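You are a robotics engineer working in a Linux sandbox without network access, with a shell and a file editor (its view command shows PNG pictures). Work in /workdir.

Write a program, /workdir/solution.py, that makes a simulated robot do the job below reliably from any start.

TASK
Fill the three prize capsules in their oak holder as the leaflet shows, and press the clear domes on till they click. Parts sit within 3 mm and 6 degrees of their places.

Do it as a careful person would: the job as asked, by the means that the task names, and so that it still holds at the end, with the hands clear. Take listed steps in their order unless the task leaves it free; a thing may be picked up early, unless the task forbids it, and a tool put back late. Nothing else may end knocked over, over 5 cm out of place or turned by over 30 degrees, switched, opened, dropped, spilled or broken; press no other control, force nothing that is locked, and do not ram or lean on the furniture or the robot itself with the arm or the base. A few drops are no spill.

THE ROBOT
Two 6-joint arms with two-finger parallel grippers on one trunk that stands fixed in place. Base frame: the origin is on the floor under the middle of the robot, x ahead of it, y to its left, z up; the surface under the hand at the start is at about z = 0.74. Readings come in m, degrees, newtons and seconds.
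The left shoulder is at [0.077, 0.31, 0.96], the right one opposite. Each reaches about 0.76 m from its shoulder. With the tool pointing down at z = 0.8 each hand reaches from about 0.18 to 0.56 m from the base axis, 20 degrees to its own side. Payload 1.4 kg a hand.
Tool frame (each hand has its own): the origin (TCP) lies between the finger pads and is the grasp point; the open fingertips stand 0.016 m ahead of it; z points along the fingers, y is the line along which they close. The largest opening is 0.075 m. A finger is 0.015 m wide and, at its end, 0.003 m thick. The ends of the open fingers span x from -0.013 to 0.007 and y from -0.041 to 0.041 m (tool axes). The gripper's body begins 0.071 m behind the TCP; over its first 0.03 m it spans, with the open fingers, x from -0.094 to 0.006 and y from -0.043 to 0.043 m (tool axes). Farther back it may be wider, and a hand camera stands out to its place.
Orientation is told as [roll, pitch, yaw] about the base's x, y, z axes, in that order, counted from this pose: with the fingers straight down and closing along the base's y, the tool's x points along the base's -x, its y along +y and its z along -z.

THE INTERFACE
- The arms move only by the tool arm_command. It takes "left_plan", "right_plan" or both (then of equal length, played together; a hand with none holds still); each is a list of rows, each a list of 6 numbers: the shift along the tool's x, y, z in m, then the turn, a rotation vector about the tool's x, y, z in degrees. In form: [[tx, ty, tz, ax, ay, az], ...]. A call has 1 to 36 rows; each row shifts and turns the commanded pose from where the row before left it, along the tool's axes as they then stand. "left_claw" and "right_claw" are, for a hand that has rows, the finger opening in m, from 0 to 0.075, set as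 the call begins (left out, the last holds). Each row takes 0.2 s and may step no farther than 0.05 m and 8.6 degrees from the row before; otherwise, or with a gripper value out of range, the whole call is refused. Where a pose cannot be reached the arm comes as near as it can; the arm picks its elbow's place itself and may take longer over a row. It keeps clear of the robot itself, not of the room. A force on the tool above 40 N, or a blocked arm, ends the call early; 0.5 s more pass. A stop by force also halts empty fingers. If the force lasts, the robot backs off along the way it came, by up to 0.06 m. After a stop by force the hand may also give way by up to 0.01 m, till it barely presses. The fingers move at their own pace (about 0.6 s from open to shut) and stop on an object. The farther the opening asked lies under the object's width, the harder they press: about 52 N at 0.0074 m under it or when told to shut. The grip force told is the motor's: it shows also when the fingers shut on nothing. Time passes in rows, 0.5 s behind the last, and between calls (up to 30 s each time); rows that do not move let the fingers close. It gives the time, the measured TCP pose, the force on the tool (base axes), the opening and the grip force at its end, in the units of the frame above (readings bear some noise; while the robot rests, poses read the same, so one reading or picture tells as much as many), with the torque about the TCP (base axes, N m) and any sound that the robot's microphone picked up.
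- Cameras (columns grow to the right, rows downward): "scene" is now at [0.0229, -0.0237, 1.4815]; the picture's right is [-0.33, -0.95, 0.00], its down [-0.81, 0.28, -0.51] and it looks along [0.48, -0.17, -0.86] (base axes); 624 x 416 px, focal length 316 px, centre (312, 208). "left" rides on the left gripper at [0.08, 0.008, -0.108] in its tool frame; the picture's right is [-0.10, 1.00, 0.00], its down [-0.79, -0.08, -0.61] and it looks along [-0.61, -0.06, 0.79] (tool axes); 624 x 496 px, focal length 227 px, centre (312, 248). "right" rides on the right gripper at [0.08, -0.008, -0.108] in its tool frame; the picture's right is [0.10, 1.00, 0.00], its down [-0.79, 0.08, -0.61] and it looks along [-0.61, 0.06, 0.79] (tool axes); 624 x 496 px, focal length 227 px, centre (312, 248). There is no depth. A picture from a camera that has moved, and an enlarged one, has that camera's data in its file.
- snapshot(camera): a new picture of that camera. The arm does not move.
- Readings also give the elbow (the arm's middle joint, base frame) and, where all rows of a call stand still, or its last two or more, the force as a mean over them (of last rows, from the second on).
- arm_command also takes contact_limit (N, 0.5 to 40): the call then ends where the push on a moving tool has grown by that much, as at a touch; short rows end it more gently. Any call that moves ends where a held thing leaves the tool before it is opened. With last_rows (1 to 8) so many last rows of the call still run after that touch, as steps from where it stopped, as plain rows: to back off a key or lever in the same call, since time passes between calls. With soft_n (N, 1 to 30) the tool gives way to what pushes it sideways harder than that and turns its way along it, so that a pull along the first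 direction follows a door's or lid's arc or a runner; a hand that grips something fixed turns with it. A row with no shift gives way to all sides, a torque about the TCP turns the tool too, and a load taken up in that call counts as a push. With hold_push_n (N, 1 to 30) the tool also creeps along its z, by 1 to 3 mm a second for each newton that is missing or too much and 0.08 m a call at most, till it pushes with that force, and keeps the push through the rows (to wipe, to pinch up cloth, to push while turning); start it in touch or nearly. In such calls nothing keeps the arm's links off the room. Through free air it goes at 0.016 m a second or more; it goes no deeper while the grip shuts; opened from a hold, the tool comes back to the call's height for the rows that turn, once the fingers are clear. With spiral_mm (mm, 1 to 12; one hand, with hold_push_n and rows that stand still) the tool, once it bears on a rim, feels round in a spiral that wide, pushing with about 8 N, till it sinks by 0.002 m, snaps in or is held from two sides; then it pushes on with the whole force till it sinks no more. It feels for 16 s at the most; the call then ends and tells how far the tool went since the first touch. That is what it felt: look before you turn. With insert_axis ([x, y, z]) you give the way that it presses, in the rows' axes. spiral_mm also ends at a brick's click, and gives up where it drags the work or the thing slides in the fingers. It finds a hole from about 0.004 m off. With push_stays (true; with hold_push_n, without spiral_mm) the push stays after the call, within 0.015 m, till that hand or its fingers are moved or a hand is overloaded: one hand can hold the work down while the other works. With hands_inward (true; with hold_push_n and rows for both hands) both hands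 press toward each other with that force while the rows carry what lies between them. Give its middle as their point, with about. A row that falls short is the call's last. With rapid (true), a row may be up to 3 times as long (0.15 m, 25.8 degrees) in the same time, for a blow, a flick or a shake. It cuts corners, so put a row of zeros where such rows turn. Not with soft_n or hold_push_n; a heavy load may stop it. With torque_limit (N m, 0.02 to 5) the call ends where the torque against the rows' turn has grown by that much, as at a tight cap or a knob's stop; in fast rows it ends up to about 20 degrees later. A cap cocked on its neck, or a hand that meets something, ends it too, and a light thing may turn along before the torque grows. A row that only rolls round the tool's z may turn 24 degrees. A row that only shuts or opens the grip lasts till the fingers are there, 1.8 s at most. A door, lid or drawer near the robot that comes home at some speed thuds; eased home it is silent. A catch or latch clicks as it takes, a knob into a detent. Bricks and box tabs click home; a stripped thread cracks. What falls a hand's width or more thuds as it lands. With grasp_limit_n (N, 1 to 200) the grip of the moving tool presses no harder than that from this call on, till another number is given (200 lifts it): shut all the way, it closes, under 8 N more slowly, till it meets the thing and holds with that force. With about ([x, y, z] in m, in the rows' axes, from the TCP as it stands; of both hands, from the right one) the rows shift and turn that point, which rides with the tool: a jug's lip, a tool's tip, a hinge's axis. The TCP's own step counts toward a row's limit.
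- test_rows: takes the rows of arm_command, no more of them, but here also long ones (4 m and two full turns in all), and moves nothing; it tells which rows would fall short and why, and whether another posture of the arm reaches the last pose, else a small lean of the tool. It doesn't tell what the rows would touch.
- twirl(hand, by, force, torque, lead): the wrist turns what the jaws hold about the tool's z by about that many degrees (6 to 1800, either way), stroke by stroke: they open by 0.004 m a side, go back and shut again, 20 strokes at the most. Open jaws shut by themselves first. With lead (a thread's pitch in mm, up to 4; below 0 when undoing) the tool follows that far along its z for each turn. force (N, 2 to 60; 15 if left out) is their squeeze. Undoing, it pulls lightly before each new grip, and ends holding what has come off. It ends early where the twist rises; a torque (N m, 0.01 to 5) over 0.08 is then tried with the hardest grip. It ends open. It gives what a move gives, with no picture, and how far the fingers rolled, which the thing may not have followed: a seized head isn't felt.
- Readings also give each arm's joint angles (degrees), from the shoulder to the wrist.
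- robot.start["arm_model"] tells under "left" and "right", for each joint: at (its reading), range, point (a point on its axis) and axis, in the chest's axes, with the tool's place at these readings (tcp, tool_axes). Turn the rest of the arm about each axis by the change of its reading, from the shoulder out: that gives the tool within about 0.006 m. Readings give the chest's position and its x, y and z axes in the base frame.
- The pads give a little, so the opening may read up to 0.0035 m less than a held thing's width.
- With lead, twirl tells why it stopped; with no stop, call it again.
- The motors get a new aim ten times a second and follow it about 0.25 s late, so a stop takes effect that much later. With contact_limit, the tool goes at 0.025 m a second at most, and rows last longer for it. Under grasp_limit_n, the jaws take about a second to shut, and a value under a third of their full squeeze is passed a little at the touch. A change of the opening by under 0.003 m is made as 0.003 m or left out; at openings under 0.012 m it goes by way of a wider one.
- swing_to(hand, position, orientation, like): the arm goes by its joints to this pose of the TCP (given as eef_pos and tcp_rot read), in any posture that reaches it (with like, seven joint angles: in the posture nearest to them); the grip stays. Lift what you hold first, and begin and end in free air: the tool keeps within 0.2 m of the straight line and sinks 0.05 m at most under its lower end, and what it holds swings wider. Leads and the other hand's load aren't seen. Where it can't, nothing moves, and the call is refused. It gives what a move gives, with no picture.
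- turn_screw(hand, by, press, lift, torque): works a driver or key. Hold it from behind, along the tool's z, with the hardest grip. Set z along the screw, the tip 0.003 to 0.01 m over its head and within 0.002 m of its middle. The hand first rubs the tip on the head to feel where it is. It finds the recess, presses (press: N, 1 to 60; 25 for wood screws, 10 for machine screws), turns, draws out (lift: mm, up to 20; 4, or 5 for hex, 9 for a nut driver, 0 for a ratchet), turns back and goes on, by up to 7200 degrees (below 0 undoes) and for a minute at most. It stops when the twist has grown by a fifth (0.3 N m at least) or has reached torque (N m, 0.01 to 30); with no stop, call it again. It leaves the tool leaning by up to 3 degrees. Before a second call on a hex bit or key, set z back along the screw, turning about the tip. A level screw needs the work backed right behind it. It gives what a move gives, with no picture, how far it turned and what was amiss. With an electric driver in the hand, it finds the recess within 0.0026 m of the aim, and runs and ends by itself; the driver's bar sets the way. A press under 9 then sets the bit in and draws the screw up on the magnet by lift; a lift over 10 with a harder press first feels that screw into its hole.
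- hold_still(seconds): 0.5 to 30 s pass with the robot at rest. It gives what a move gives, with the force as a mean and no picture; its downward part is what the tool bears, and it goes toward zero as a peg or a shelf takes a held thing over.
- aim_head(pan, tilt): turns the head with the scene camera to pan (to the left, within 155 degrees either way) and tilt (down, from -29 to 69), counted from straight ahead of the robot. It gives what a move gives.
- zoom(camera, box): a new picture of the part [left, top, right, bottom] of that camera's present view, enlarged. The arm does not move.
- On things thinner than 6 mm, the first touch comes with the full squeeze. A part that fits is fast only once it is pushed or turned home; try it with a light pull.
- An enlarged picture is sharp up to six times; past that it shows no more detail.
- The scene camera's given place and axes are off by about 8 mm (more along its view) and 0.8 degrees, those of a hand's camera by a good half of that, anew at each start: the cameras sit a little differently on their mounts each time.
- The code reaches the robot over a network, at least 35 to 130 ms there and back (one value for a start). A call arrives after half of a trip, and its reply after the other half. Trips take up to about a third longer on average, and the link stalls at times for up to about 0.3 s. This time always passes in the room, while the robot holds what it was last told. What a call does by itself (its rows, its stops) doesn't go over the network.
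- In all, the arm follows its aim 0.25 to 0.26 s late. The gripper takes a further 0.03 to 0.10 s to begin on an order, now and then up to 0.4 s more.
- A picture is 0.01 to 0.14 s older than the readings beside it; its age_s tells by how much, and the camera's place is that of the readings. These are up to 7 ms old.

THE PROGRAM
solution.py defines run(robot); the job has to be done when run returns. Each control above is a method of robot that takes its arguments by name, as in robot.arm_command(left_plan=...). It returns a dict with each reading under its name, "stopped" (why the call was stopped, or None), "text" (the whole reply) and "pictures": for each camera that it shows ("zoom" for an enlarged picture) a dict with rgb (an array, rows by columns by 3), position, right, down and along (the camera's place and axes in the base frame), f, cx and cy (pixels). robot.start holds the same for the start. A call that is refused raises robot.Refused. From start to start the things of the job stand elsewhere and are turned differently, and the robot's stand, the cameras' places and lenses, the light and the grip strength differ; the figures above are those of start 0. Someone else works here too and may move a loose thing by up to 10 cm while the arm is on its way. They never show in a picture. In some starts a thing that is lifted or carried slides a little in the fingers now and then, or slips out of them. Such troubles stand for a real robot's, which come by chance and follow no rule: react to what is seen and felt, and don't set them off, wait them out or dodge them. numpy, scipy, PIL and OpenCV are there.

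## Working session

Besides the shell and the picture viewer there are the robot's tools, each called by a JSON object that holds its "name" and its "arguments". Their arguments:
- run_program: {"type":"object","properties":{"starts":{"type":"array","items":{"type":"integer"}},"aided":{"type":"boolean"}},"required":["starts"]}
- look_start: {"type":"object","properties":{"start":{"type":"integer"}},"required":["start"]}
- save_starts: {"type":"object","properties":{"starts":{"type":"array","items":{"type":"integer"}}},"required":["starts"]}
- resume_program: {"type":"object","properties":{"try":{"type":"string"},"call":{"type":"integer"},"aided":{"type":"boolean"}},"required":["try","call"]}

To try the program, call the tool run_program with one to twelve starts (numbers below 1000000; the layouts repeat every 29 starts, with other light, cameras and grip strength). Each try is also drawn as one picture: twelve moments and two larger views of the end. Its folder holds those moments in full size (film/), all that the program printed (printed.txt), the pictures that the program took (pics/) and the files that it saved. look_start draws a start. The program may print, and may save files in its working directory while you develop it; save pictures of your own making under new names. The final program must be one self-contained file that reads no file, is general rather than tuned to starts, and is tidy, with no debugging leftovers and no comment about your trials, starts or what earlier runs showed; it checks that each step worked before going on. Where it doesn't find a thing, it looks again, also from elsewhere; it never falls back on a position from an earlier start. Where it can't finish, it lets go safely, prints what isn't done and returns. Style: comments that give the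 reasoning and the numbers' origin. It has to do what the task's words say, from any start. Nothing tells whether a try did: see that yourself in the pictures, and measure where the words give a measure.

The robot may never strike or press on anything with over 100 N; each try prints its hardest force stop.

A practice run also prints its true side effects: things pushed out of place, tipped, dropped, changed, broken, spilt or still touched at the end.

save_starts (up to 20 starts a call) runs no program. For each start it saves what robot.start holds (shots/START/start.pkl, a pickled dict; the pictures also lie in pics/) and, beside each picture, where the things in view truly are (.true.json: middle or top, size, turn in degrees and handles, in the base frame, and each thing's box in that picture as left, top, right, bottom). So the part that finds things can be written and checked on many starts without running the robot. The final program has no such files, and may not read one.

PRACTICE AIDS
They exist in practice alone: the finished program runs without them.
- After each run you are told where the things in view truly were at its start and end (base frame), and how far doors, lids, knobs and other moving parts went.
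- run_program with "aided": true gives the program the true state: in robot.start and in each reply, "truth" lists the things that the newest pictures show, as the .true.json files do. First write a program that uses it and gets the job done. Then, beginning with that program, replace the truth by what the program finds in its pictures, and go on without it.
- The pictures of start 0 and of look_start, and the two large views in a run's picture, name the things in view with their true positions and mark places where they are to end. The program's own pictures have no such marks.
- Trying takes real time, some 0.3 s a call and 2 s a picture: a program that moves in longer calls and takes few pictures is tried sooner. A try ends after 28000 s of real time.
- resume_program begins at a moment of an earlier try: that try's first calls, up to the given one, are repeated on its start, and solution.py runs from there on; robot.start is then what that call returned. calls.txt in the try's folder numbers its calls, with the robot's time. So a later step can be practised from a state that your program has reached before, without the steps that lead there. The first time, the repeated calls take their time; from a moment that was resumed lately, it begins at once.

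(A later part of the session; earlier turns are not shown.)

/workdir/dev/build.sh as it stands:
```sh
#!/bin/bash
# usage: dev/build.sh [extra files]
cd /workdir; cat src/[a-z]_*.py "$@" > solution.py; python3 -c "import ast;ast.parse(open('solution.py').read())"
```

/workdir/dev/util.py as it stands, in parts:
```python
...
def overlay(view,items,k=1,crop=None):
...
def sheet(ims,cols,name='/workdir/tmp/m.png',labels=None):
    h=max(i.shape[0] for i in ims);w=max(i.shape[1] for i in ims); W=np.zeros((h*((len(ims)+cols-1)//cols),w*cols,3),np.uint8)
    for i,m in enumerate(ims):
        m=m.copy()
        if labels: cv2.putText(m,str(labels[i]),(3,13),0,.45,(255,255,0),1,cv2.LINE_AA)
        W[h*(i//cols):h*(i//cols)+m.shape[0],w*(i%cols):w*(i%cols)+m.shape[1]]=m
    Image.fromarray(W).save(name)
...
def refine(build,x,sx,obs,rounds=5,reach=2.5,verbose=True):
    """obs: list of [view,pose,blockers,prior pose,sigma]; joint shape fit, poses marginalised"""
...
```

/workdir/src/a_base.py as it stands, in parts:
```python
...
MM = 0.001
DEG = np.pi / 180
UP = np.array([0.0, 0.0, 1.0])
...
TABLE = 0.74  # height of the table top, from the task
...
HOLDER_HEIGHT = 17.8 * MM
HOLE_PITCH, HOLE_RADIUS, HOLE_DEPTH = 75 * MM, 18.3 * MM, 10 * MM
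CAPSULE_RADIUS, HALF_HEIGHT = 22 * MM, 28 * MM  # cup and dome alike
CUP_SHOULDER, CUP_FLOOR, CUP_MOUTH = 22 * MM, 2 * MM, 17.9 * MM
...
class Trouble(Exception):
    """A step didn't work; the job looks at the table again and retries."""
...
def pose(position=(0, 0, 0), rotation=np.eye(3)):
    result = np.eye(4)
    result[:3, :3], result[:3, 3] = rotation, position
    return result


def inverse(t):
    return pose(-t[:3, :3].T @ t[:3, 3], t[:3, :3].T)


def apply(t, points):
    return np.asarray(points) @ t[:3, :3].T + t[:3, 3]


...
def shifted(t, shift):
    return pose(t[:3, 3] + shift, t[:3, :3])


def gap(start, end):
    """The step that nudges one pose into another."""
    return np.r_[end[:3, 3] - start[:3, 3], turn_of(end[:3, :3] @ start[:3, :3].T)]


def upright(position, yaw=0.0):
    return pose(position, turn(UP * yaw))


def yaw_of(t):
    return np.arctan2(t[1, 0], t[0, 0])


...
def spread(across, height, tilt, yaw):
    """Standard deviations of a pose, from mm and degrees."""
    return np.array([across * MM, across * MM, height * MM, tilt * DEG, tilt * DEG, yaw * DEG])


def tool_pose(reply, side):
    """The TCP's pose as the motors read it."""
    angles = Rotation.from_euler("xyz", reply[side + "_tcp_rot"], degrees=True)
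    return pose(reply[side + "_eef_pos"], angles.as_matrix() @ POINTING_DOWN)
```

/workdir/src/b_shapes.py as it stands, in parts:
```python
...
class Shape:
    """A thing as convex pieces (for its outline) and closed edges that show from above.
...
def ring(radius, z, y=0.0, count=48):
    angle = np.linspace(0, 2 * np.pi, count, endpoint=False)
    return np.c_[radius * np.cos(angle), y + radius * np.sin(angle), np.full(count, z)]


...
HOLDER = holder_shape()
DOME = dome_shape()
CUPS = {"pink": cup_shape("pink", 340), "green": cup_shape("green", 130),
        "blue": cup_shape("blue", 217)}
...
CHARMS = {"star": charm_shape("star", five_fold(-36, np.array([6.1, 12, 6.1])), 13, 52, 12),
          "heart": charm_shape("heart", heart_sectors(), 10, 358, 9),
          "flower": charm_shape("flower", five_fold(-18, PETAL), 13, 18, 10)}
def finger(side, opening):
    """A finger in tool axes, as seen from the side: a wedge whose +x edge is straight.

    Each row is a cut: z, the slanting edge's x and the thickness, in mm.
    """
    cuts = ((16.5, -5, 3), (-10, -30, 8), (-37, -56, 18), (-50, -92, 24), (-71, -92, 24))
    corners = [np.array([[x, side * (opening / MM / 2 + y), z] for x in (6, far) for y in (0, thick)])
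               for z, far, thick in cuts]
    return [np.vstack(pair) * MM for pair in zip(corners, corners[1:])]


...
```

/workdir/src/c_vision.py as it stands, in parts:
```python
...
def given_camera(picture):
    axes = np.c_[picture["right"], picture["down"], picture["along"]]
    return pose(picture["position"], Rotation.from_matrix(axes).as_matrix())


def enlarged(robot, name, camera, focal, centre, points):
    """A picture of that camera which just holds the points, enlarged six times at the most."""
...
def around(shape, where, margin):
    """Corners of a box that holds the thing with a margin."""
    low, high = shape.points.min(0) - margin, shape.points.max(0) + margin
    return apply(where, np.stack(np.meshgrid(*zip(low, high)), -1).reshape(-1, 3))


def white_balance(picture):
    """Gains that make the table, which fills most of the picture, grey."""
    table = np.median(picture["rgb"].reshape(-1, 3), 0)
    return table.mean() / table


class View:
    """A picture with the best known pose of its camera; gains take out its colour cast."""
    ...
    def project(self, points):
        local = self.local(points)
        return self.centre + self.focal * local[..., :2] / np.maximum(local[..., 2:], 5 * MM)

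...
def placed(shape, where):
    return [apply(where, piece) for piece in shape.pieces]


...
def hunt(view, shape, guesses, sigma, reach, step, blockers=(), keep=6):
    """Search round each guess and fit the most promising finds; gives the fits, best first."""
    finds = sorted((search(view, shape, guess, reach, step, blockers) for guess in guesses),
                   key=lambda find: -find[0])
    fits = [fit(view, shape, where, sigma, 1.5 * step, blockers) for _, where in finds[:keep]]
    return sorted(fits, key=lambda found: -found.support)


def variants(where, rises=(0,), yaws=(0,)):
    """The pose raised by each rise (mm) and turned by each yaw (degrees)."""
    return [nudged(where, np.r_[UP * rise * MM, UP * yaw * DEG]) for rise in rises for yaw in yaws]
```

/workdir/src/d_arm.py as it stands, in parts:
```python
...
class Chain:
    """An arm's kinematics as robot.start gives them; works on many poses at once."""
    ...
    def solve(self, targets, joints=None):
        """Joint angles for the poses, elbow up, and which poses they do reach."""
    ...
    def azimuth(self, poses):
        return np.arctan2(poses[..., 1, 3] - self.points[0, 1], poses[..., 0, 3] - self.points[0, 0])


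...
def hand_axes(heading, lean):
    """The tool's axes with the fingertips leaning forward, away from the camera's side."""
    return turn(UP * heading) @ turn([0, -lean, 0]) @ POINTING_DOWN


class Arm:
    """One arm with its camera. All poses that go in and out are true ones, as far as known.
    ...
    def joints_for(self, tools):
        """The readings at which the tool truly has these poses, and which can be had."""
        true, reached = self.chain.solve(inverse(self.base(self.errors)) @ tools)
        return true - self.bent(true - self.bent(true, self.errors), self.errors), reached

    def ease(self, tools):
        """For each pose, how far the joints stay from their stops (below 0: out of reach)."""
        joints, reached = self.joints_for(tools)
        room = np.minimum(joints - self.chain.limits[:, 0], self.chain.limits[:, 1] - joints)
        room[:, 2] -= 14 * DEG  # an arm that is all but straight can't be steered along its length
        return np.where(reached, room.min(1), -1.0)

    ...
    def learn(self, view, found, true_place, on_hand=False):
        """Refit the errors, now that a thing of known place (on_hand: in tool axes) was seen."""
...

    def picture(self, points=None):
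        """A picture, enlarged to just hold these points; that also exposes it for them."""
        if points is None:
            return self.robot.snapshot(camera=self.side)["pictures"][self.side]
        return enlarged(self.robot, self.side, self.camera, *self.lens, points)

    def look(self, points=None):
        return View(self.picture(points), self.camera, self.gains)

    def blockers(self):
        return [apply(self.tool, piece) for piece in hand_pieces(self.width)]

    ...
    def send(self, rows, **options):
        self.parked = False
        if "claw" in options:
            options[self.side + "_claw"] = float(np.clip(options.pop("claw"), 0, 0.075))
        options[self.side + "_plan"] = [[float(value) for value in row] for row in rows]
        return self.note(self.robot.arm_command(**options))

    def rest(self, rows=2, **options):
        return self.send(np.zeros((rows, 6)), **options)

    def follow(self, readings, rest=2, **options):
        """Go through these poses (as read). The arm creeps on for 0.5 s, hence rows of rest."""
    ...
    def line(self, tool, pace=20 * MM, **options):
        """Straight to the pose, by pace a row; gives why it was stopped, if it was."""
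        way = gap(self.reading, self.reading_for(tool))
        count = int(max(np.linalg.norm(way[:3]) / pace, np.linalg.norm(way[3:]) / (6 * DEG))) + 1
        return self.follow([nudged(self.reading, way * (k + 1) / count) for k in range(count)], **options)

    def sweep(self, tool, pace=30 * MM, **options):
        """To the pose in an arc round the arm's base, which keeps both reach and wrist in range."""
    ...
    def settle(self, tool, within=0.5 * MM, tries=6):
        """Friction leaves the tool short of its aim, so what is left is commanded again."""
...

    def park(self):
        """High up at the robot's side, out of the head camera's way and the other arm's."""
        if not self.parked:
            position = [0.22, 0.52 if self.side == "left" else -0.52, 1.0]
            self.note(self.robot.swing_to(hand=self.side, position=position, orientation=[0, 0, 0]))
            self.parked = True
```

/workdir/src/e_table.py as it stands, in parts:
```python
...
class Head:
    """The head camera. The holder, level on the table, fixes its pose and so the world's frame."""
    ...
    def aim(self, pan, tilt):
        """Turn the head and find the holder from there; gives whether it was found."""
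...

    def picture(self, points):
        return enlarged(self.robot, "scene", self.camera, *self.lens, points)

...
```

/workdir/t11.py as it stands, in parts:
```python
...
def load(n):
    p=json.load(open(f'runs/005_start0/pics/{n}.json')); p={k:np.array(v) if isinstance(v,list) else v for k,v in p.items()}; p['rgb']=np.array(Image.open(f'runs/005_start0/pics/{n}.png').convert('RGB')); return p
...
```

View /workdir/tmp/m.png

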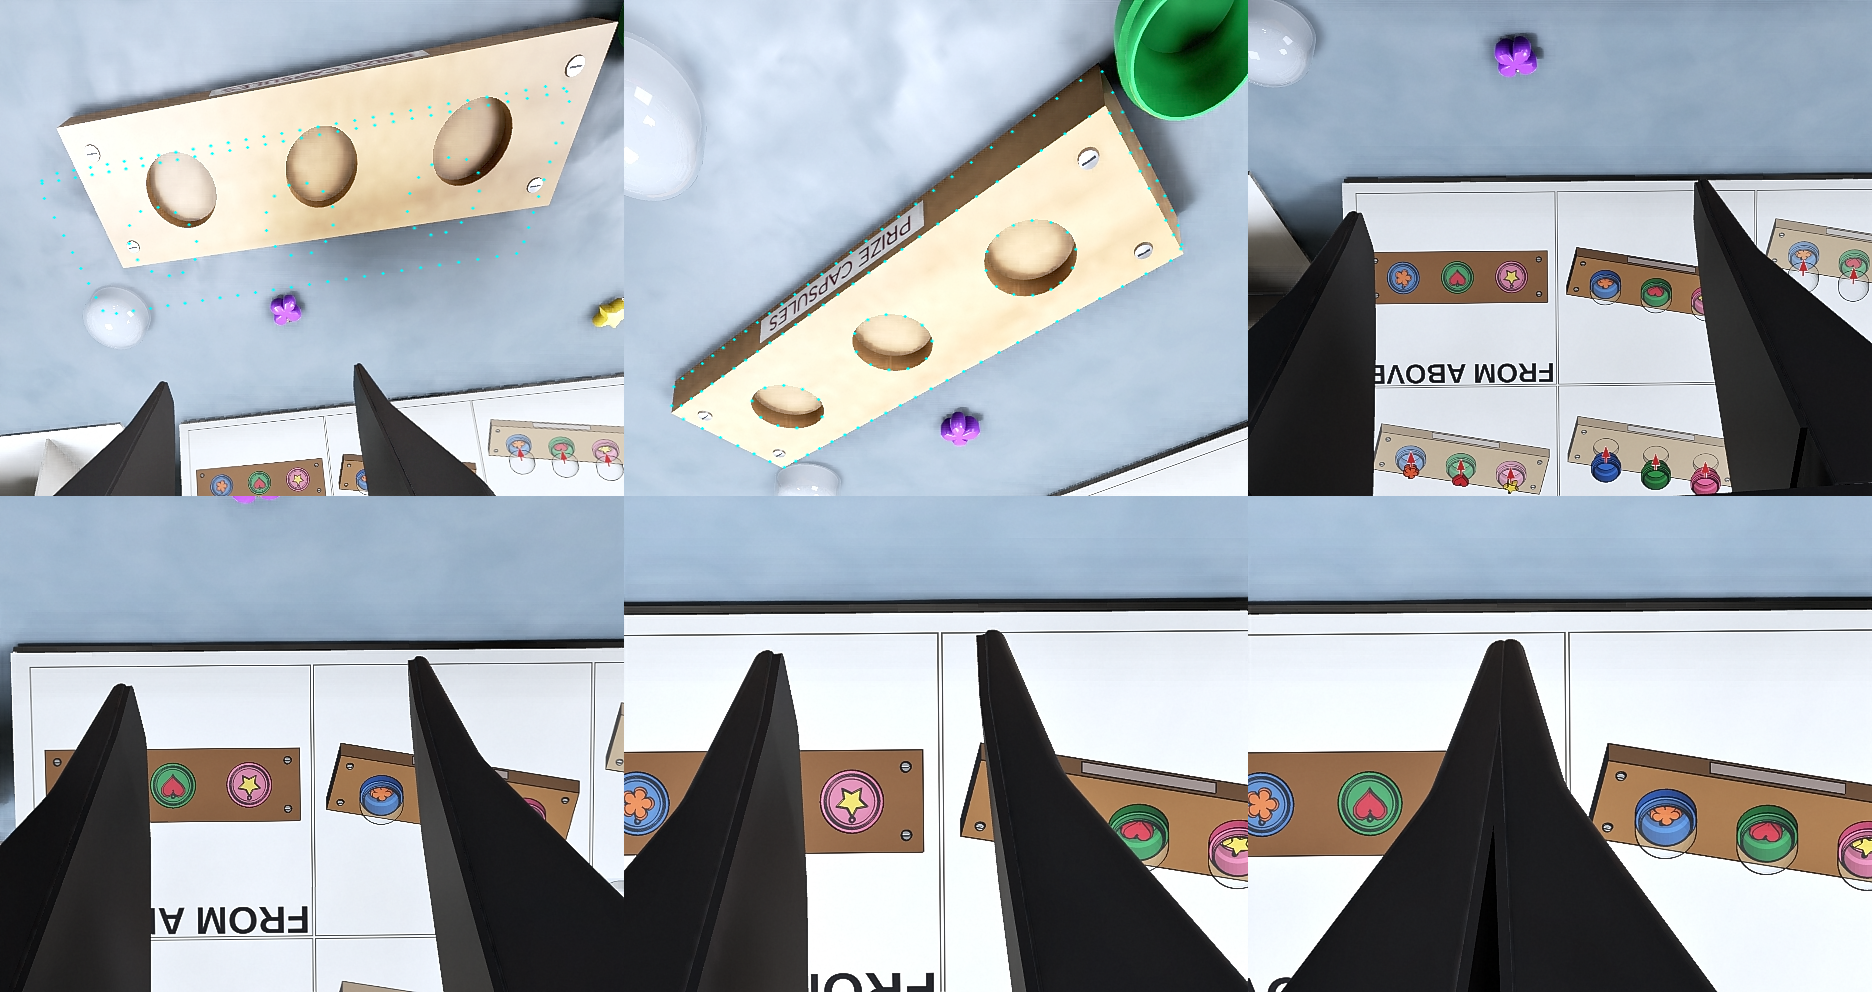

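```bash
cd /workdir && cat > t23.py <<'E'
exec(open('dev/util.py').read())
L=pickle.load(open('runs/010_start1/log.pkl','rb')); st=L['start']
M=inverse(tool_pose(st,'left'))@given_camera(st['pictures']['left'])
for r,z,C,w,_ in L['left']:
    print(gap(tool_pose(r,'left')@M,given_camera(z))/U, gap(given_camera(z),C)/U,z['age_s'],z['f'],z['cx'],z['cy'],r['left_joint angles'],r['t'])
E
python3 t23.py; sed -n 5,22p runs/010_start1/calls.txt | cut -c1-220; cat runs/010_start1/pics/016*.json
```

```text
[ 0.23 -0.15  0.26  0.02  0.05 -0.1 ] [-0.23  0.15 -0.26 -0.02 -0.05  0.1 ] 0.107 390.5 295.7 426.1 [36.7, 24.8, 0.0, 84.8, 50.9, 104.0, 36.6] 15.7
[ 0.11 -0.57  0.08 -0.04 -0.04 -0.04] [-7.28 -7.34  0.09  0.26 -2.56  3.58] 0.117 382.8 276.9 417.7 [29.9, 69.9, 0.0, 18.9, 85.9, 93.1, 23.7] 27.1
[-0.38 -0.27  0.26  0.09  0.07 -0.13] [-10.42  -6.81   0.38  -0.69  -1.62   3.95] 0.11 658.1 348.6 619.3 [21.0, 0.1, 0.0, 120.3, 27.6, 81.8, -11.7] 30.0
[ 0.15 -0.55  0.37  0.03  0.08 -0.03] [-7.83 -7.04 -0.03  0.41 -2.49  3.69] 0.107 407.5 527.0 444.7 [18.1, 43.5, 0.0, 59.3, 66.1, 92.7, 17.3] 32.9
[ 0.37 -0.01 -0.01  0.04  0.09 -0.1 ] [ -9.31 -10.04   0.98  -0.65  -2.16   3.86] 0.129 463.6 482.2 505.9 [19.7, 25.7, 0.0, 102.8, 24.9, 88.8, -2.5] 35.3
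[-0.16 -0.27  0.05 -0.02  0.09 -0.13] [-6.77 -8.19  0.69 -0.68 -2.5   3.91] 0.13 484.4 91.1 528.6 [42.8, 40.3, 0.0, 60.0, 64.5, 96.9, 25.2] 38.6
[ 0.29 -0.15  0.12  0.04  0.02 -0.07] [ -4.07 -10.54  -2.02  -1.1   -3.1    3.69] 0.121 519.5 542.9 424.0 [34.1, 5.4, 0.0, 122.1, 32.6, 110.2, 39.3] 41.8
[ 0.4  -0.54  0.5  -0.    0.08 -0.15] [ -4.82 -14.47  -3.17  -1.55  -3.22   3.46] 0.134 657.5 245.0 571.7 [51.8, 24.9, 0.0, 84.7, 58.0, 118.9, 61.8] 44.7
5 5.6 s snapshot
6 7.0 s zoom
7 15.0 s arm_command
8 15.7 s arm_command
9 15.8 s zoom
10 17.7 s arm_command
11 17.7 s zoom
12 19.5 s arm_command
13 19.5 s zoom
14 21.3 s arm_command
15 21.3 s zoom
16 23.1 s arm_command
17 23.1 s zoom
18 25.1 s arm_command
19 25.1 s zoom
20 27.1 s arm_command
21 27.1 s zoom
22 30.0 s arm_commandcat: 'runs/010_start1/pics/016*.json': No such file or directory
```

```bash
cd /workdir && cat >> t23.py <<'E'
H=L['H']; r,z,C,w,_=L['left'][1]; v=View(z,C)
f=hunt(v,HOLDER,variants(H,range(-60,61,10),(-6,-3,0,3,6)),spread(80,80,15,15),.08,.004,keep=20)[0]
print(f.support,gap(H,f.where)/U); Ct=H@inverse(f.where)@C; print('cam',gap(C,Ct)/U)
r0,z0,C0,w0,_=L['left'][0]; print('prev',gap(C,H@inverse(w0)@C0)/U)
ch=Chain(st['arm_model']['left'],np.array(st['chest position']))
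Tt=tool_pose(r,'left')@M@inverse(C)@Ct@inverse(M); print(ch.solve(Tt[None])[0]/DEG, r['text'])
E
python3 t23.py | tail -28
```

```text
[ 0.29 -0.15  0.12  0.04  0.02 -0.07] [ -4.07 -10.54  -2.02  -1.1   -3.1    3.69] 0.121 519.5 542.9 424.0 [34.1, 5.4, 0.0, 122.1, 32.6, 110.2, 39.3] 41.8
[ 0.4  -0.54  0.5  -0.    0.08 -0.15] [ -4.82 -14.47  -3.17  -1.55  -3.22   3.46] 0.134 657.5 245.0 571.7 [51.8, 24.9, 0.0, 84.7, 58.0, 118.9, 61.8] 44.7
0.9271948608137045 [-24.59  14.86 -16.05   1.68   4.21  -0.03]
cam [ 6.58 -7.71 11.82 -1.68 -4.21  0.03]
prev [-95.95  -4.96  28.75  -2.56 -17.86   8.28]
[[30.38 71.81 10.74 87.76 93.52 24.25]] t: 27.1
left_eef_pos: [0.4833, 0.0461, 0.8719]
left_tcp_rot: [0.7, -6.0, -6.1]
left_force: [2.1, -1.0, -0.6]
left_mean force: [-0.11, 0.02, -0.1]
left_wrist_torque: [0.04, 0.0, 0.01]
left_grip_width: 0.0751
left_finger_force: 0.1
left_joint angles: [29.9, 69.9, 0.0, 18.9, 85.9, 93.1, 23.7]
left_elbow: [0.2921, 0.1659, 1.0511]
right_eef_pos: [0.2203, -0.5223, 0.9996]
right_tcp_rot: [-0.4, 0.2, -0.2]
right_force: [0.2, 0.0, 0.0]
right_mean force: [0.31, 0.17, 0.16]
right_wrist_torque: [0.0, 0.04, -0.01]
right_grip_width: 0.0751
right_finger_force: 0.1
right_joint angles: [-47.2, 6.4, 0.0, 93.4, 80.0, 90.4, -47.1]
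right_elbow: [0.0939, -0.3359, 1.2222]
left joints allow a turn about the tool's z of: [10.0, -90.0]
chest position: [0.0002, 0.0, 0.9602]
chest axes: [[1.0, 0.0, 0.0], [0.0, 1.0, 0.0], [0.0, 0.0, 1.0]]
head pan, tilt: [0.1, 58.0]
```

```bash
cd /workdir && cat > t24.py <<'E'
exec(open('dev/util.py').read())
def tips(w,x):
    t0,z1,t1,t2,f0,f1,f2,x2=x
    cuts=((16.5,6,f0,t0),(z1,6+x2*(16.5-z1)/36.5,f1,t1),(-20,6+x2,f2,t2))
    P=[]
    for s in(1,-1):
        c=[np.array([[xx,s*(w/MM/2+y),z] for xx,y in ((near,0),(near,th),(far,0))]) for z,near,far,th in cuts]
        P+=[np.vstack(p)*MM for p in zip(c,c[1:])]
    return Shape('tips',P)
x0=[3,-2,6.4,16,-5,-22,-40,0]; ims=[]
cut=[np.array([[x,y,z] for x in(10,-60) for y in(-70,70) for z in(-17,-30)])*MM]
for w in(0,1,2):
  obs=[]
  for s in(0,1):
    L=pickle.load(open(f'runs/010_start{s}/log.pkl','rb')); st=L['start']
    for h in('left','right'):
        M=inverse(tool_pose(st,h))@given_camera(st['pictures'][h]); r,z=L[h+'f'][w]; v=View(z,M); W=r[h+'_grip_width']
        S=tips(W,x0); f=hunt(v,S,variants(np.eye(4),range(-12,13,3)),spread(5,5,.5,.5),.012,.001,cut)[0]
        obs.append([v,f.where,cut,np.eye(4),spread(5,5,.5,.5)])
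  x=refine(lambda x:tips(W,x),x0,[1,2,1,2,2,3,3,.01],obs,8,verbose=False); print(x); x0=x
  for o in obs: print(gap(np.eye(4),o[1])/U); ims.append(overlay(o[0],[(tips(W,x),o[1],cut)])[80:420])
sheet(ims[::2],3)
E
python3 t24.py
```

```text
sd [0.13 0.88 0.2  0.95 0.36 1.8  3.   0.01] sups [0.83 0.93 0.8  0.87]
[  2.99  -3.17   6.4   15.83  -4.67 -22.11 -40.    -0.  ]
[ 3.45 -0.01 -1.67  0.08 -0.06  0.1 ]
[ 0.59  1.38 -7.88 -0.48 -0.07  0.4 ]
[-4.64 -5.69  6.85  0.19  0.05 -0.2 ]
[ 4.75  5.49 -6.74  0.25  0.04 -0.21]
sd [0.1  0.56 0.14 0.8  0.56 2.11 3.   0.01] sups [0.8  0.96 0.84 0.86]
[  2.89  -5.11   6.64  15.37  -4.77 -23.2  -40.    -0.  ]
[ 3.66  0.05 -1.87  0.16 -0.01  0.06]
[ 0.76  1.37 -8.12 -0.26  0.1   0.25]
[-4.26 -5.72  6.6   0.1   0.02 -0.11]
[ 4.97  5.48 -6.98  0.29  0.08 -0.05]
sd [0.08 0.74 0.15 1.06 0.62 1.27 3.   0.01] sups [0.8  0.97 0.85 0.88]
[  2.88  -6.4    6.9   15.44  -4.93 -24.08 -40.    -0.  ]
[ 4.08  0.13 -2.64  0.17 -0.01  0.13]
[ 1.33  1.26 -8.93 -0.35 -0.    0.14]
[-3.81 -5.64  5.93  0.14 -0.06 -0.13]
[ 5.27  5.39 -7.46  0.15  0.03 -0.22]
```

View /workdir/tmp/m.png

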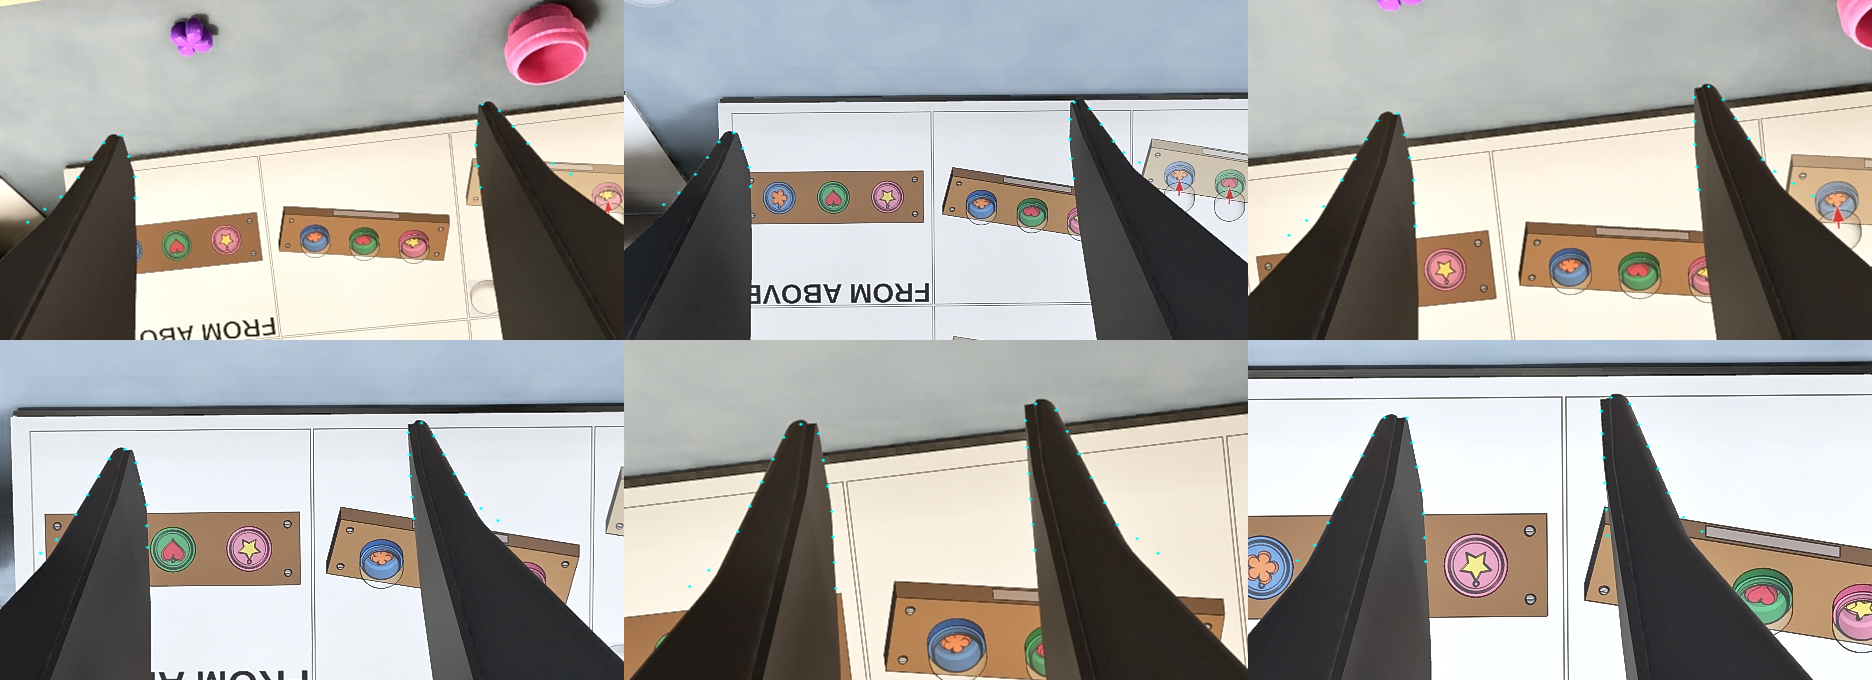

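```bash
cd /workdir && python3 - <<'E'
s=open('src/b_shapes.py').read()
s=s.replace("cuts = ((16.5, -5, 3), (-10, -30, 8), (-37, -56, 18)","cuts = ((16.5, -5, 2.9), (-10, -28, 7.6), (-37, -56, 18)")
open('src/b_shapes.py','w').write(s)
s=open('src/d_arm.py').read()
s=s.replace('''        if points is None:
            return self.robot.snapshot(camera=self.side)["pictures"][self.side]
        return enlarged(self.robot, self.side, self.camera, *self.lens, points)

    def look(self, points=None):
        return View(self.picture(points), self.camera, self.gains)
''','''        for _ in range(5):  # a picture is older than the readings, so the arm has to be at rest
            before = self.reading
            self.rest(1)
            if np.all(np.abs(gap(before, self.reading)) < spread(0.5, 0.5, 0.2, 0.2)):
                break
        return enlarged(self.robot, self.side, self.camera, *self.lens, points)

    def look(self, points):
        picture = self.picture(points)
        return View(picture, self.camera, self.gains)
''').replace("def picture(self, points=None):","def picture(self, points):")
s=s.replace('''    def park(self):''','''    # ---- calibration

    def viewpoints(self, holder, count):
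        """Poses as unlike as may be, from which the whole holder shows above the fingertips."""
        draws = np.random.default_rng(0).uniform([-0.12, -0.1, 0.12, -50 * DEG, 0],
                                                 [0.05, 0.1, 0.2, 50 * DEG, 35 * DEG], (1500, 5))
        tools = np.array([pose(holder[:3, 3] + draw[:3], hand_axes(self.chain.azimuth(holder) + draw[3], draw[4]))
                          for draw in draws])
        local = np.array([apply(inverse(tool @ self.mount) @ holder, HOLDER.points) for tool in tools])
        slant = local[..., :2] / local[..., 2:]  # tangents; the picture ends at 1.37 and 1.09
        tools = tools[np.all((slant > [-1.25, -0.95]) & (slant < [1.25, -0.15]), (1, 2))]
        tools = tools[self.ease(tools) > 12 * DEG]
        joints = self.joints_for(tools)[0] * [2, 2, 1, 1, 1, 0.6]  # the inner joints move the hand most
        chosen = [np.linalg.norm(joints - joints.mean(0), axis=1).argmin()]
        while len(chosen) < count:
            chosen.append(np.linalg.norm(joints[:, None] - joints[chosen], axis=2).min(1).argmax())
        return tools[chosen]

    def see_fingers(self):
        """Learn how the camera sits on the hand; gives whether the fingertips were made out."""
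        tips = Shape("fingertips", [finger(side, self.width)[0] for side in (1, -1)])
        roots = [np.array([[x, y, z] for x in (10, -60) for y in (-70, 70) for z in (-7, -30)]) * MM]
        view = View(self.picture(around(tips, self.tool, 8 * MM)), self.mount)
        found = hunt(view, tips, variants(np.eye(4), range(-12, 13, 3)), spread(6, 6, 0.5, 0.5),
                     12 * MM, 1 * MM, roots)[0]
        if found.support > 0.75:
            self.learn(view, found, np.eye(4), on_hand=True)
        return found.support > 0.75

    def calibrate(self, holder):
        fingers, views = False, 0
        for tool in self.viewpoints(holder, 10):
            self.sweep(tool, claw=0.075)
            fingers = fingers or self.see_fingers()
            # At first the holder may be 6 degrees and some centimetres from where it is expected.
            doubt = 8 * MM if views else 40 * MM
            picture = self.picture(around(HOLDER, holder, doubt))
            view = View(picture, self.camera)
            guesses = variants(holder, (-4, 0, 4)) if views else variants(holder, range(-32, 33, 8), range(-6, 7, 3))
            found = hunt(view, HOLDER, guesses, spread(30, 30, 6, 6), doubt, 2 * MM if views else 4 * MM,
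                         self.blockers(), keep=10)[0]
            if found.support > 0.72:
                if not views:
                    self.gains = white_balance(picture)
                self.learn(view, found, holder)
                views += 1
            if fingers and views >= 5:
                return
        raise Trouble("the %s hand's camera doesn't make out the holder or its fingers" % self.side)

    def park(self):''')
open('src/d_arm.py','w').write(s)
E
cat > dev/exc.py <<'E'
import pickle,time
U=np.array([MM]*3+[DEG]*3)
np.set_printoptions(linewidth=200,suppress=True,precision=1)
LOG=[]
def grip_of(lean,tip,touch):
    axes=hand_axes(0,lean); near,far=np.array([[6,0,16.5],[-5,0,16.5]])*MM@axes.T
    z=tip-min(near[2],far[2])
    mid=(near[0]-(touch-z-near[2])*np.tan(lean)+far[0]+(touch-z-far[2])*np.tan(42*DEG-lean))/2
    return pose([-mid,0,z],axes)
def truth(robot,name,near):
    r=robot.snapshot(camera='scene'); T=[t for t in r['truth'] if name in t['name']]
    return min(T,key=lambda t:np.linalg.norm(np.array(t['centre'][:2])-near[:2])) if T else None
def show(robot,name,near):
    t=truth(robot,name,np.array(near)); print('   TRUTH',t and (t['name'],t['centre'],t['yaw'],t['tilt'],t['foot_top_z']))
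def st(a,tag):
    r=a.reply; h=a.side; extra=[l for l in r['text'].split('\n') if not l.startswith(('t:','left','right','chest','head'))]
    print(tag,a.tool[:3,3]*1000,'F',r[h+'_force'],'w',r[h+'_grip_width'],r[h+'_finger_force'],extra if extra else '')
def measure(a,shape,guess,sigma,reach,bl=(),tag='',rises=(-3,0,3),yaws=(0,)):
    z=a.picture(around(shape,guess,reach+.004)); v=View(z,a.camera,a.gains)
    f=hunt(v,shape,variants(guess,rises,yaws),sigma,reach,.001 if reach<.015 else .002,bl)[0]
    print('   see',tag,shape.name,round(f.support,2),f.count,gap(guess,f.where)/U); LOG.append((tag,shape.name,z,a.camera,a.gains,f.where,bl,a.tool,guess))
    return f
def level(w): return upright(w[:3,3],yaw_of(w))
def lower(a,target,stages):
    for dz in stages:
        a.line(shifted(target,UP*dz*MM),pace=.006); 
    a.settle(target); print('   lowered miss',gap(a.tool,target)/U)
def pick(a,shape,where,grip,opening,force=25):
    a.sweep(shifted(where@grip,UP*.06),claw=opening); a.settle(shifted(where@grip,UP*.035),.002)
    f=measure(a,shape,where,spread(15,2,.5,.1 if shape.name not in CHARMS else 6),.012,tag='hover',yaws=(0,) if shape.name not in CHARMS else (-6,0,6))
    target=level(f.where)@grip
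    lower(a,target,(25,10,3,0)); a.rest(6,claw=0,grasp_limit_n=force); st(a,'closed')
    a.line(shifted(a.tool,UP*.045),pace=.01); st(a,'lifted')
    return inverse(a.tool)@measure(a,shape,a.tool@inverse(grip),spread(3,3,4,4),.005,tag='held').where
def start(robot,sides):
    A={h:Arm(robot,h) for h in('left','right')}
    for a in A.values(): a.park()
    head=Head(robot); head.aim(0,58)
    for h in sides:
        A[h].calibrate(head.holder); print(A[h].errors[6:12]/DEG,A[h].errors[18:]/U)
        if h!=sides[-1]: A[h].park()
    return A,head
E
cat > dev/ex6.py <<'E'
def run(robot):
  try:
    A,head=start(robot,['left']); a=A['left']; H=head.holder; off=H[:3,3]-[.51,-.03,TABLE]
    a.sweep(pose([.48,.1,.83],hand_axes(-.4,21*DEG)))
    for ax in range(3):
        out=[]
        for d in (10,10,-1,-1,-1,-1,-1,-1,-10,1,1,1,1,1,1):
            b=a.reading; a.follow([shifted(b,np.eye(3)[ax]*d*MM)],rest=1); out.append(gap(b,a.reading)[ax]/MM)
        print('axis',ax,np.array(out))
    lean=21*DEG; grip=grip_of(lean,13*MM,18*MM); cup=CUPS['green']
    w=upright(np.array([.448,.219,TABLE])+off); w=upright(w[:3,3],a.chain.azimuth(w))
    held=pick(a,cup,w,grip,.065); print('held vs plan',gap(inverse(grip),held)/U)
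    hole=shifted(H,UP*(HOLDER_HEIGHT-HOLE_DEPTH)); hd=a.chain.azimuth(hole)
    tgt=upright(hole[:3,3],hd)@inverse(held)
    a.sweep(shifted(tgt,UP*.04)); a.settle(shifted(tgt,UP*.022),.001)
    f=measure(a,cup,a.tool@held,spread(3,3,4,4),.004,tag='held2'); held=inverse(a.tool)@f.where
    g=measure(a,HOLDER,H,spread(5,5,1,1),.005,a.blockers()+placed(cup,f.where),tag='holder')
    tgt=g.where@upright([0,0,HOLDER_HEIGHT-HOLE_DEPTH],hd)@inverse(held)
    lower(a,shifted(tgt,UP*.0125),(5,2,0)); st(a,'above'); show(robot,'cup',hole[:3,3])
    down=a.tool[:3,:3].T@-UP
    a.send(np.zeros((5,6)),hold_push_n=12,spiral_mm=4,insert_axis=[float(x) for x in down]); st(a,'spiral'); print(gap(tgt,a.tool)/U); show(robot,'cup',hole[:3,3])
    a.rest(4,claw=.06); st(a,'open'); a.line(shifted(a.tool,UP*.05)); a.park(); show(robot,'cup',hole[:3,3])
  finally: pickle.dump(LOG,open('log.pkl','wb'))
E
dev/build.sh dev/exc.py dev/ex6.py
```

```text
(no output)
```

{"name": "run_program", "arguments": {"starts": [0], "aided": true}}

```text
start 0: the program ran to its end; ended at 137 s after 105 calls; force stops 0; side effects: none; picture: runs/011_start0/film.png
truly, at the start (base frame, m): capsule cup middle [0.637, 0.135, 0.754], turned -1.0 degrees; puffy star charm middle [0.46, -0.048, 0.746], turned -119.0 degrees; capsule cup middle [0.448, 0.219, 0.754], turned 127.0 degrees; puffy heart charm middle [0.39, 0.09, 0.746], turned 45.0 degrees; capsule cup middle [0.554, 0.163, 0.754], turned -105.0 degrees; puffy flower charm middle [0.524, 0.231, 0.746], turned -58.0 degrees; capsule dome middle [0.516, -0.4, 0.754], turned -139.0 degrees; capsule dome middle [0.659, -0.34, 0.754], turned -102.0 degrees; capsule dome middle [0.326, -0.2, 0.754], turned -52.0 degrees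; gumball bead middle [0.475, 0.445, 0.764], turned -90.0 degrees; gumball bead middle [0.475, 0.495, 0.764], turned -90.0 degrees; gumball bead middle [0.475, 0.395, 0.764], turned -90.0 degrees; bead rest middle [0.475, 0.445, 0.747], turned -90.0 degrees; dispenser tube middle [0.555, 0.345, 0.781], turned -90.0 degrees; dispenser lid middle [0.555, 0.42, 0.746], turned -90.0 degrees; catch cup middle [0.555, 0.495, 0.749], turned -90.0 degrees
truly, at the end (base frame, m): capsule cup middle [0.637, 0.135, 0.754], turned -1.0 degrees; puffy star charm middle [0.46, -0.048, 0.746], turned -119.0 degrees; capsule cup middle [0.51, -0.031, 0.765], turned 101.0 degrees; puffy heart charm middle [0.39, 0.09, 0.746], turned 45.0 degrees; capsule cup middle [0.554, 0.163, 0.754], turned -105.0 degrees; puffy flower charm middle [0.524, 0.231, 0.746], turned -58.0 degrees; capsule dome middle [0.516, -0.4, 0.754], turned -139.0 degrees; capsule dome middle [0.659, -0.34, 0.754], turned -102.0 degrees; capsule dome middle [0.326, -0.2, 0.754], turned -52.0 degrees; gumball bead middle [0.475, 0.495, 0.764], turned -90.0 degrees; gumball bead middle [0.475, 0.445, 0.764], turned -90.0 degrees; bead rest middle [0.475, 0.445, 0.747], turned -90.0 degrees; gumball bead middle [0.475, 0.395, 0.764], turned -90.0 degrees; catch cup middle [0.555, 0.495, 0.749], turned -90.0 degrees; dispenser lid middle [0.555, 0.42, 0.746], turned -90.0 degrees; dispenser tube middle [0.555, 0.345, 0.781], turned -90.0 degrees
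[-0.5  0.4  0.2  2.5 -0.6  1.5] [-3.1  0.2  2.2  0.1 -0.3  0. ]
axis 0 [11.6  9.8 -0.1 -0.3 -2.1 -0.8 -2.3 -0.8 -9.3 -0.2  0.2  2.   0.7  1.6  1.1]
axis 1 [  8.2  10.7  -0.2  -0.6   0.   -0.9  -1.1   0.1 -11.7   0.    0.5  -0.3   1.    1.    0.3]
axis 2 [ 2.7 12.4 -0.3 -0.1 -0.1 -0.7 -0.1  0.  -6.9  0.1 -0.1  0.1 -0.1  0.   0.7]
   see hover green cup 0.88 404 [-1.7  1.7 -1.2  0.1 -0.1 -0. ]
   lowered miss [ 0.2 -0.4 -0.1 -0.1 -0.1  0.2]
closed [444.4 217.1 769.4] F [-1.0, 1.1, -0.1] w 0.0423 24.0 
lifted [443.3 217.2 810.9] F [-1.2, -0.3, -0.8] w 0.0423 23.5 
   see held green cup 0.7 400 [ 0.5 -0.1 -0.1 -0.  -0.4  0.3]
held vs plan [-0.4  0.   0.3 -0.2 -0.4 -0.3]
   see held2 green cup 0.73 400 [-0.1  0.   0.   0.1  0.   0.4]
   see holder holder 0.89 338 [-0.   0.3  0.3  0.   0.3  0.1]
   lowered miss [-0.2  0.2  0.  -0.2  0.   0. ]
above [509.2 -31.7 791.3] F [-0.1, -0.6, -1.0] w 0.0423 23.4 
   TRUTH ('capsule cup', [0.509, -0.03, 0.777], 103.0, 0, [0.763, 0.791])
spiral [507.9 -34.2 776.3] F [-0.2, 0.5, 7.1] w 0.0422 22.4 ['the left tool went since the first touch: [0.0004, 0.0, -0.0007]']
[-1.1 -2.7 -2.5 -2.4 -3.8  0.1]
   TRUTH ('capsule cup', [0.51, -0.031, 0.765], 101.0, 0, [0.751, 0.779])
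open [509.9 -32.8 778.6] F [-0.4, -0.6, -0.2] w 0.0602 0.1 
   TRUTH ('capsule cup', [0.51, -0.031, 0.765], 101.0, 0, [0.751, 0.779])
```

```bash
cd /workdir && cat > dev/see.py <<'E'
import sys
exec(open('/workdir/dev/util.py').read())
L=pickle.load(open(f'runs/{sys.argv[1]}/log.pkl','rb')); SH={s.name:s for s in [HOLDER,DOME,*CUPS.values(),*CHARMS.values()]}
idx=[int(i) for i in sys.argv[2:]] or range(len(L))
ims=[];lab=[]
for i in idx:
    tag,n,z,C,G,w,bl=L[i][:7]; ims.append(cv2.resize(overlay(View(z,C,G),[(SH[n],w,bl)]),None,fx=.7,fy=.7,interpolation=cv2.INTER_AREA)); lab.append(f'{i} {tag}')
sheet(ims,4,labels=lab)
E
python3 dev/see.py 011_start0; cp tmp/m.png tmp/m1.png; cat > t25.py <<'E'
exec(open('dev/util.py').read())
L=pickle.load(open('runs/010_start1/log.pkl','rb')); ims=[]
for i in(2,6):
    r,z,C,w,_=L['left'][i]; v=View(z,C); im=overlay(v,[],3)
    for d,c in((7,(0,255,255)),(10,(255,0,255))):
        for u in v.project(apply(w,ring(18.3*MM,(17.8-d)*MM,.075,24))): cv2.circle(im,(int(u[0]*3),int(u[1]*3)),2,c,-1)
    c=v.project(apply(w,[0,.075,.015]))*3; ims.append(cv2.getRectSubPix(im,(420,340),tuple(map(float,c))))
a=np.array(Image.open('tmp/m1.png')); sheet(ims,2); b=np.array(Image.open('tmp/m.png')); sheet([a,b],1)
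E
python3 t25.py
```

```text
(no output)
```

View /workdir/tmp/m.png

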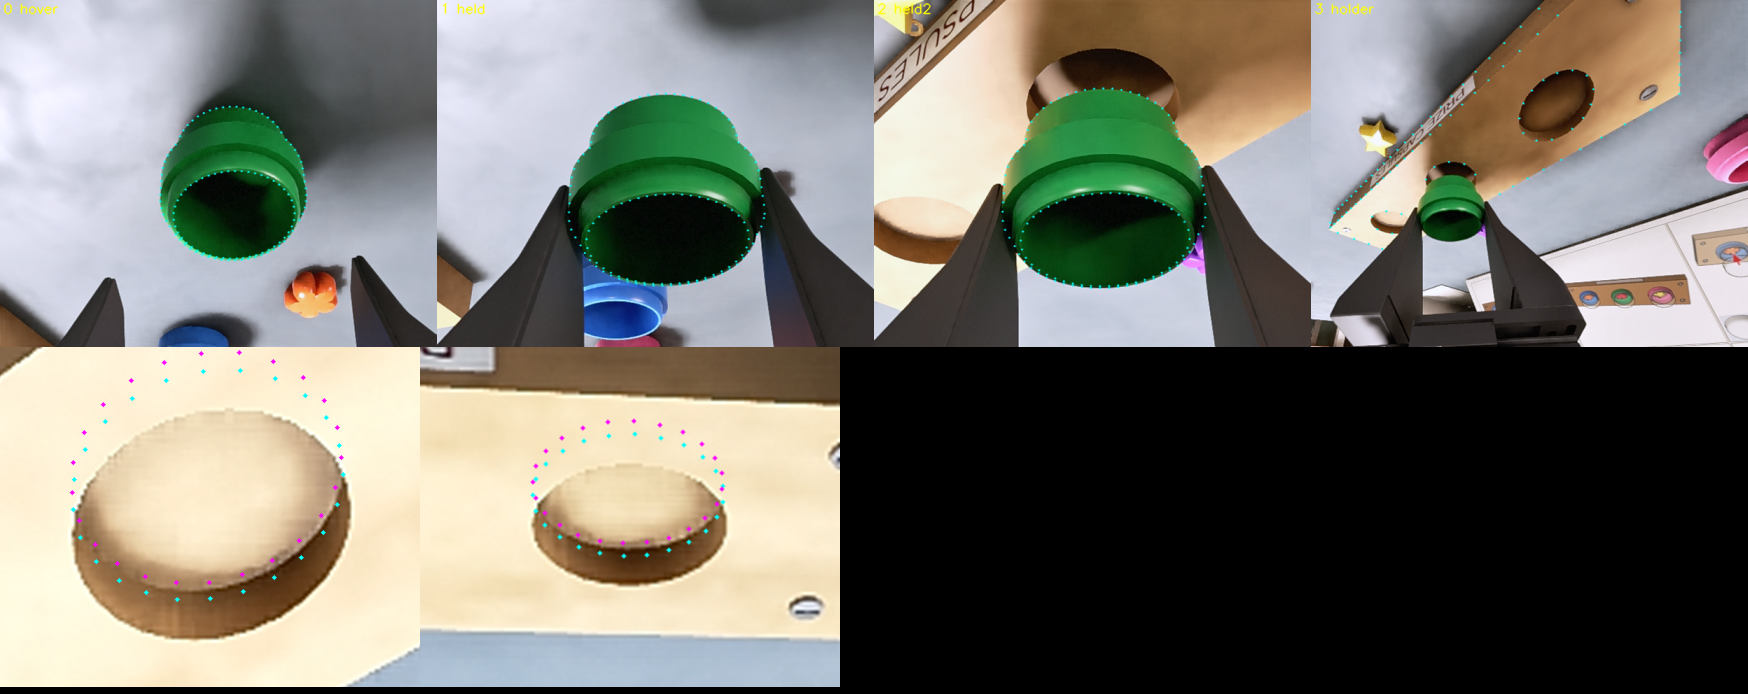

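```bash
cd /workdir && sed -i 's/= 75 \* MM, 18.3 \* MM, 10 \* MM/= 75 * MM, 18.3 * MM, 9 * MM/' src/a_base.py && cat >> dev/exc.py <<'E'
def aimed(a,shape,held,H,local,hover,bl=()):
    tgt=H@local@inverse(held)
    a.sweep(shifted(tgt,UP*(hover+.02))); a.settle(shifted(tgt,UP*hover),.001)
    f=measure(a,shape,a.tool@held,spread(3,3,4,4),.004,tag='held2'); held=inverse(a.tool)@f.where
    g=measure(a,HOLDER,H,spread(5,5,1,1),.005,a.blockers()+placed(shape,f.where)+list(bl),tag='holder')
    return g.where@local@inverse(held)
def push(a,n,rows=5,**kw):
    down=a.tool[:3,:3].T@-UP
    a.send(np.zeros((rows,6)),hold_push_n=n,insert_axis=[float(x) for x in down],**kw); st(a,'push %s'%n)
SEAT=HOLDER_HEIGHT-HOLE_DEPTH
E
cat > dev/ex6.py <<'E'
def run(robot):
  try:
    A,head=start(robot,['right','left']); a=A['left']; H=head.holder; off=H[:3,3]-[.51,-.03,TABLE]; hole=H[:3,3]
    lean=21*DEG; grip=grip_of(lean,13*MM,18*MM); cup=CUPS['green']
    w=upright(np.array([.448,.219,TABLE])+off); w=upright(w[:3,3],a.chain.azimuth(w))
    held=pick(a,cup,w,grip,.065); hd=a.chain.azimuth(H)
    tgt=aimed(a,cup,held,H,upright([0,0,SEAT],hd),.022)
    lower(a,shifted(tgt,UP*.0115),(5,2,0)); st(a,'above')
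    for dz in (7,3,0,-2,-4):
        a.follow([shifted(a.reading,-UP*.004)],rest=1); st(a,'down'); print(gap(tgt,a.tool)/U)
    show(robot,'cup',hole)
    for n in (20,30):
        try: push(a,n)
        except robot.Refused as e: print(e); push(a,n,spiral_mm=1)
        print(gap(tgt,a.tool)/U); show(robot,'cup',hole)
    a.rest(4,claw=.06); st(a,'open'); a.line(shifted(a.tool,UP*.06)); show(robot,'cup',hole)
    cupw=placed(cup,shifted(H,UP*SEAT))
    ch=CHARMS['heart']; w=upright(np.array([.39,.09,TABLE])+off,135*DEG); grip=upright([0,0,0],-38*DEG)@grip_of(lean,3*MM,7*MM)
    print('ease',a.ease((w@grip)[None])/DEG)
    held=pick(a,ch,w,grip,.045,12); print('held vs plan',gap(inverse(grip),held)/U); show(robot,'heart',hole)
    tgt=aimed(a,ch,held,H,upright([0,0,SEAT+CUP_FLOOR]),.033,cupw)
    lower(a,shifted(tgt,UP*.015),(12,6,2,0)); st(a,'in cup'); show(robot,'heart',hole); measure(a,ch,a.tool@held,spread(3,3,4,4),.004,tag='in cup')
    a.rest(4,claw=a.width+.005); st(a,'open'); show(robot,'heart',hole)
    a.line(shifted(a.tool,UP*.06)); a.park(); show(robot,'heart',hole)
    a=A['right']; grip=grip_of(lean,3*MM,8*MM); w=upright(np.array([.326,-.2,TABLE])+off); w=upright(w[:3,3],a.chain.azimuth(w))
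    held=pick(a,DOME,w,grip,.065); print('held vs plan',gap(inverse(grip),held)/U); hd=a.chain.azimuth(H)
    tgt=aimed(a,DOME,held,H,upright([0,0,SEAT+CUP_SHOULDER],hd),.02,cupw)
    lower(a,shifted(tgt,UP*.009),(5,2,0)); st(a,'above'); show(robot,'dome',hole)
    for k in range(7):
        a.follow([shifted(a.reading,-UP*.004)],rest=1); st(a,'down'); print(gap(tgt,a.tool)/U)
        if k in(3,6): show(robot,'dome',hole)
    for n in (20,30):
        try: push(a,n)
        except robot.Refused as e: push(a,n,spiral_mm=1)
        print(gap(tgt,a.tool)/U); show(robot,'dome',hole)
    a.rest(4,claw=.06); st(a,'open'); a.line(shifted(a.tool,UP*.06)); a.park()
    head.look(around(HOLDER,H,.02))
  finally: pickle.dump(LOG,open('log.pkl','wb'))
E
dev/build.sh dev/exc.py dev/ex6.py
```

```text
(no output)
```

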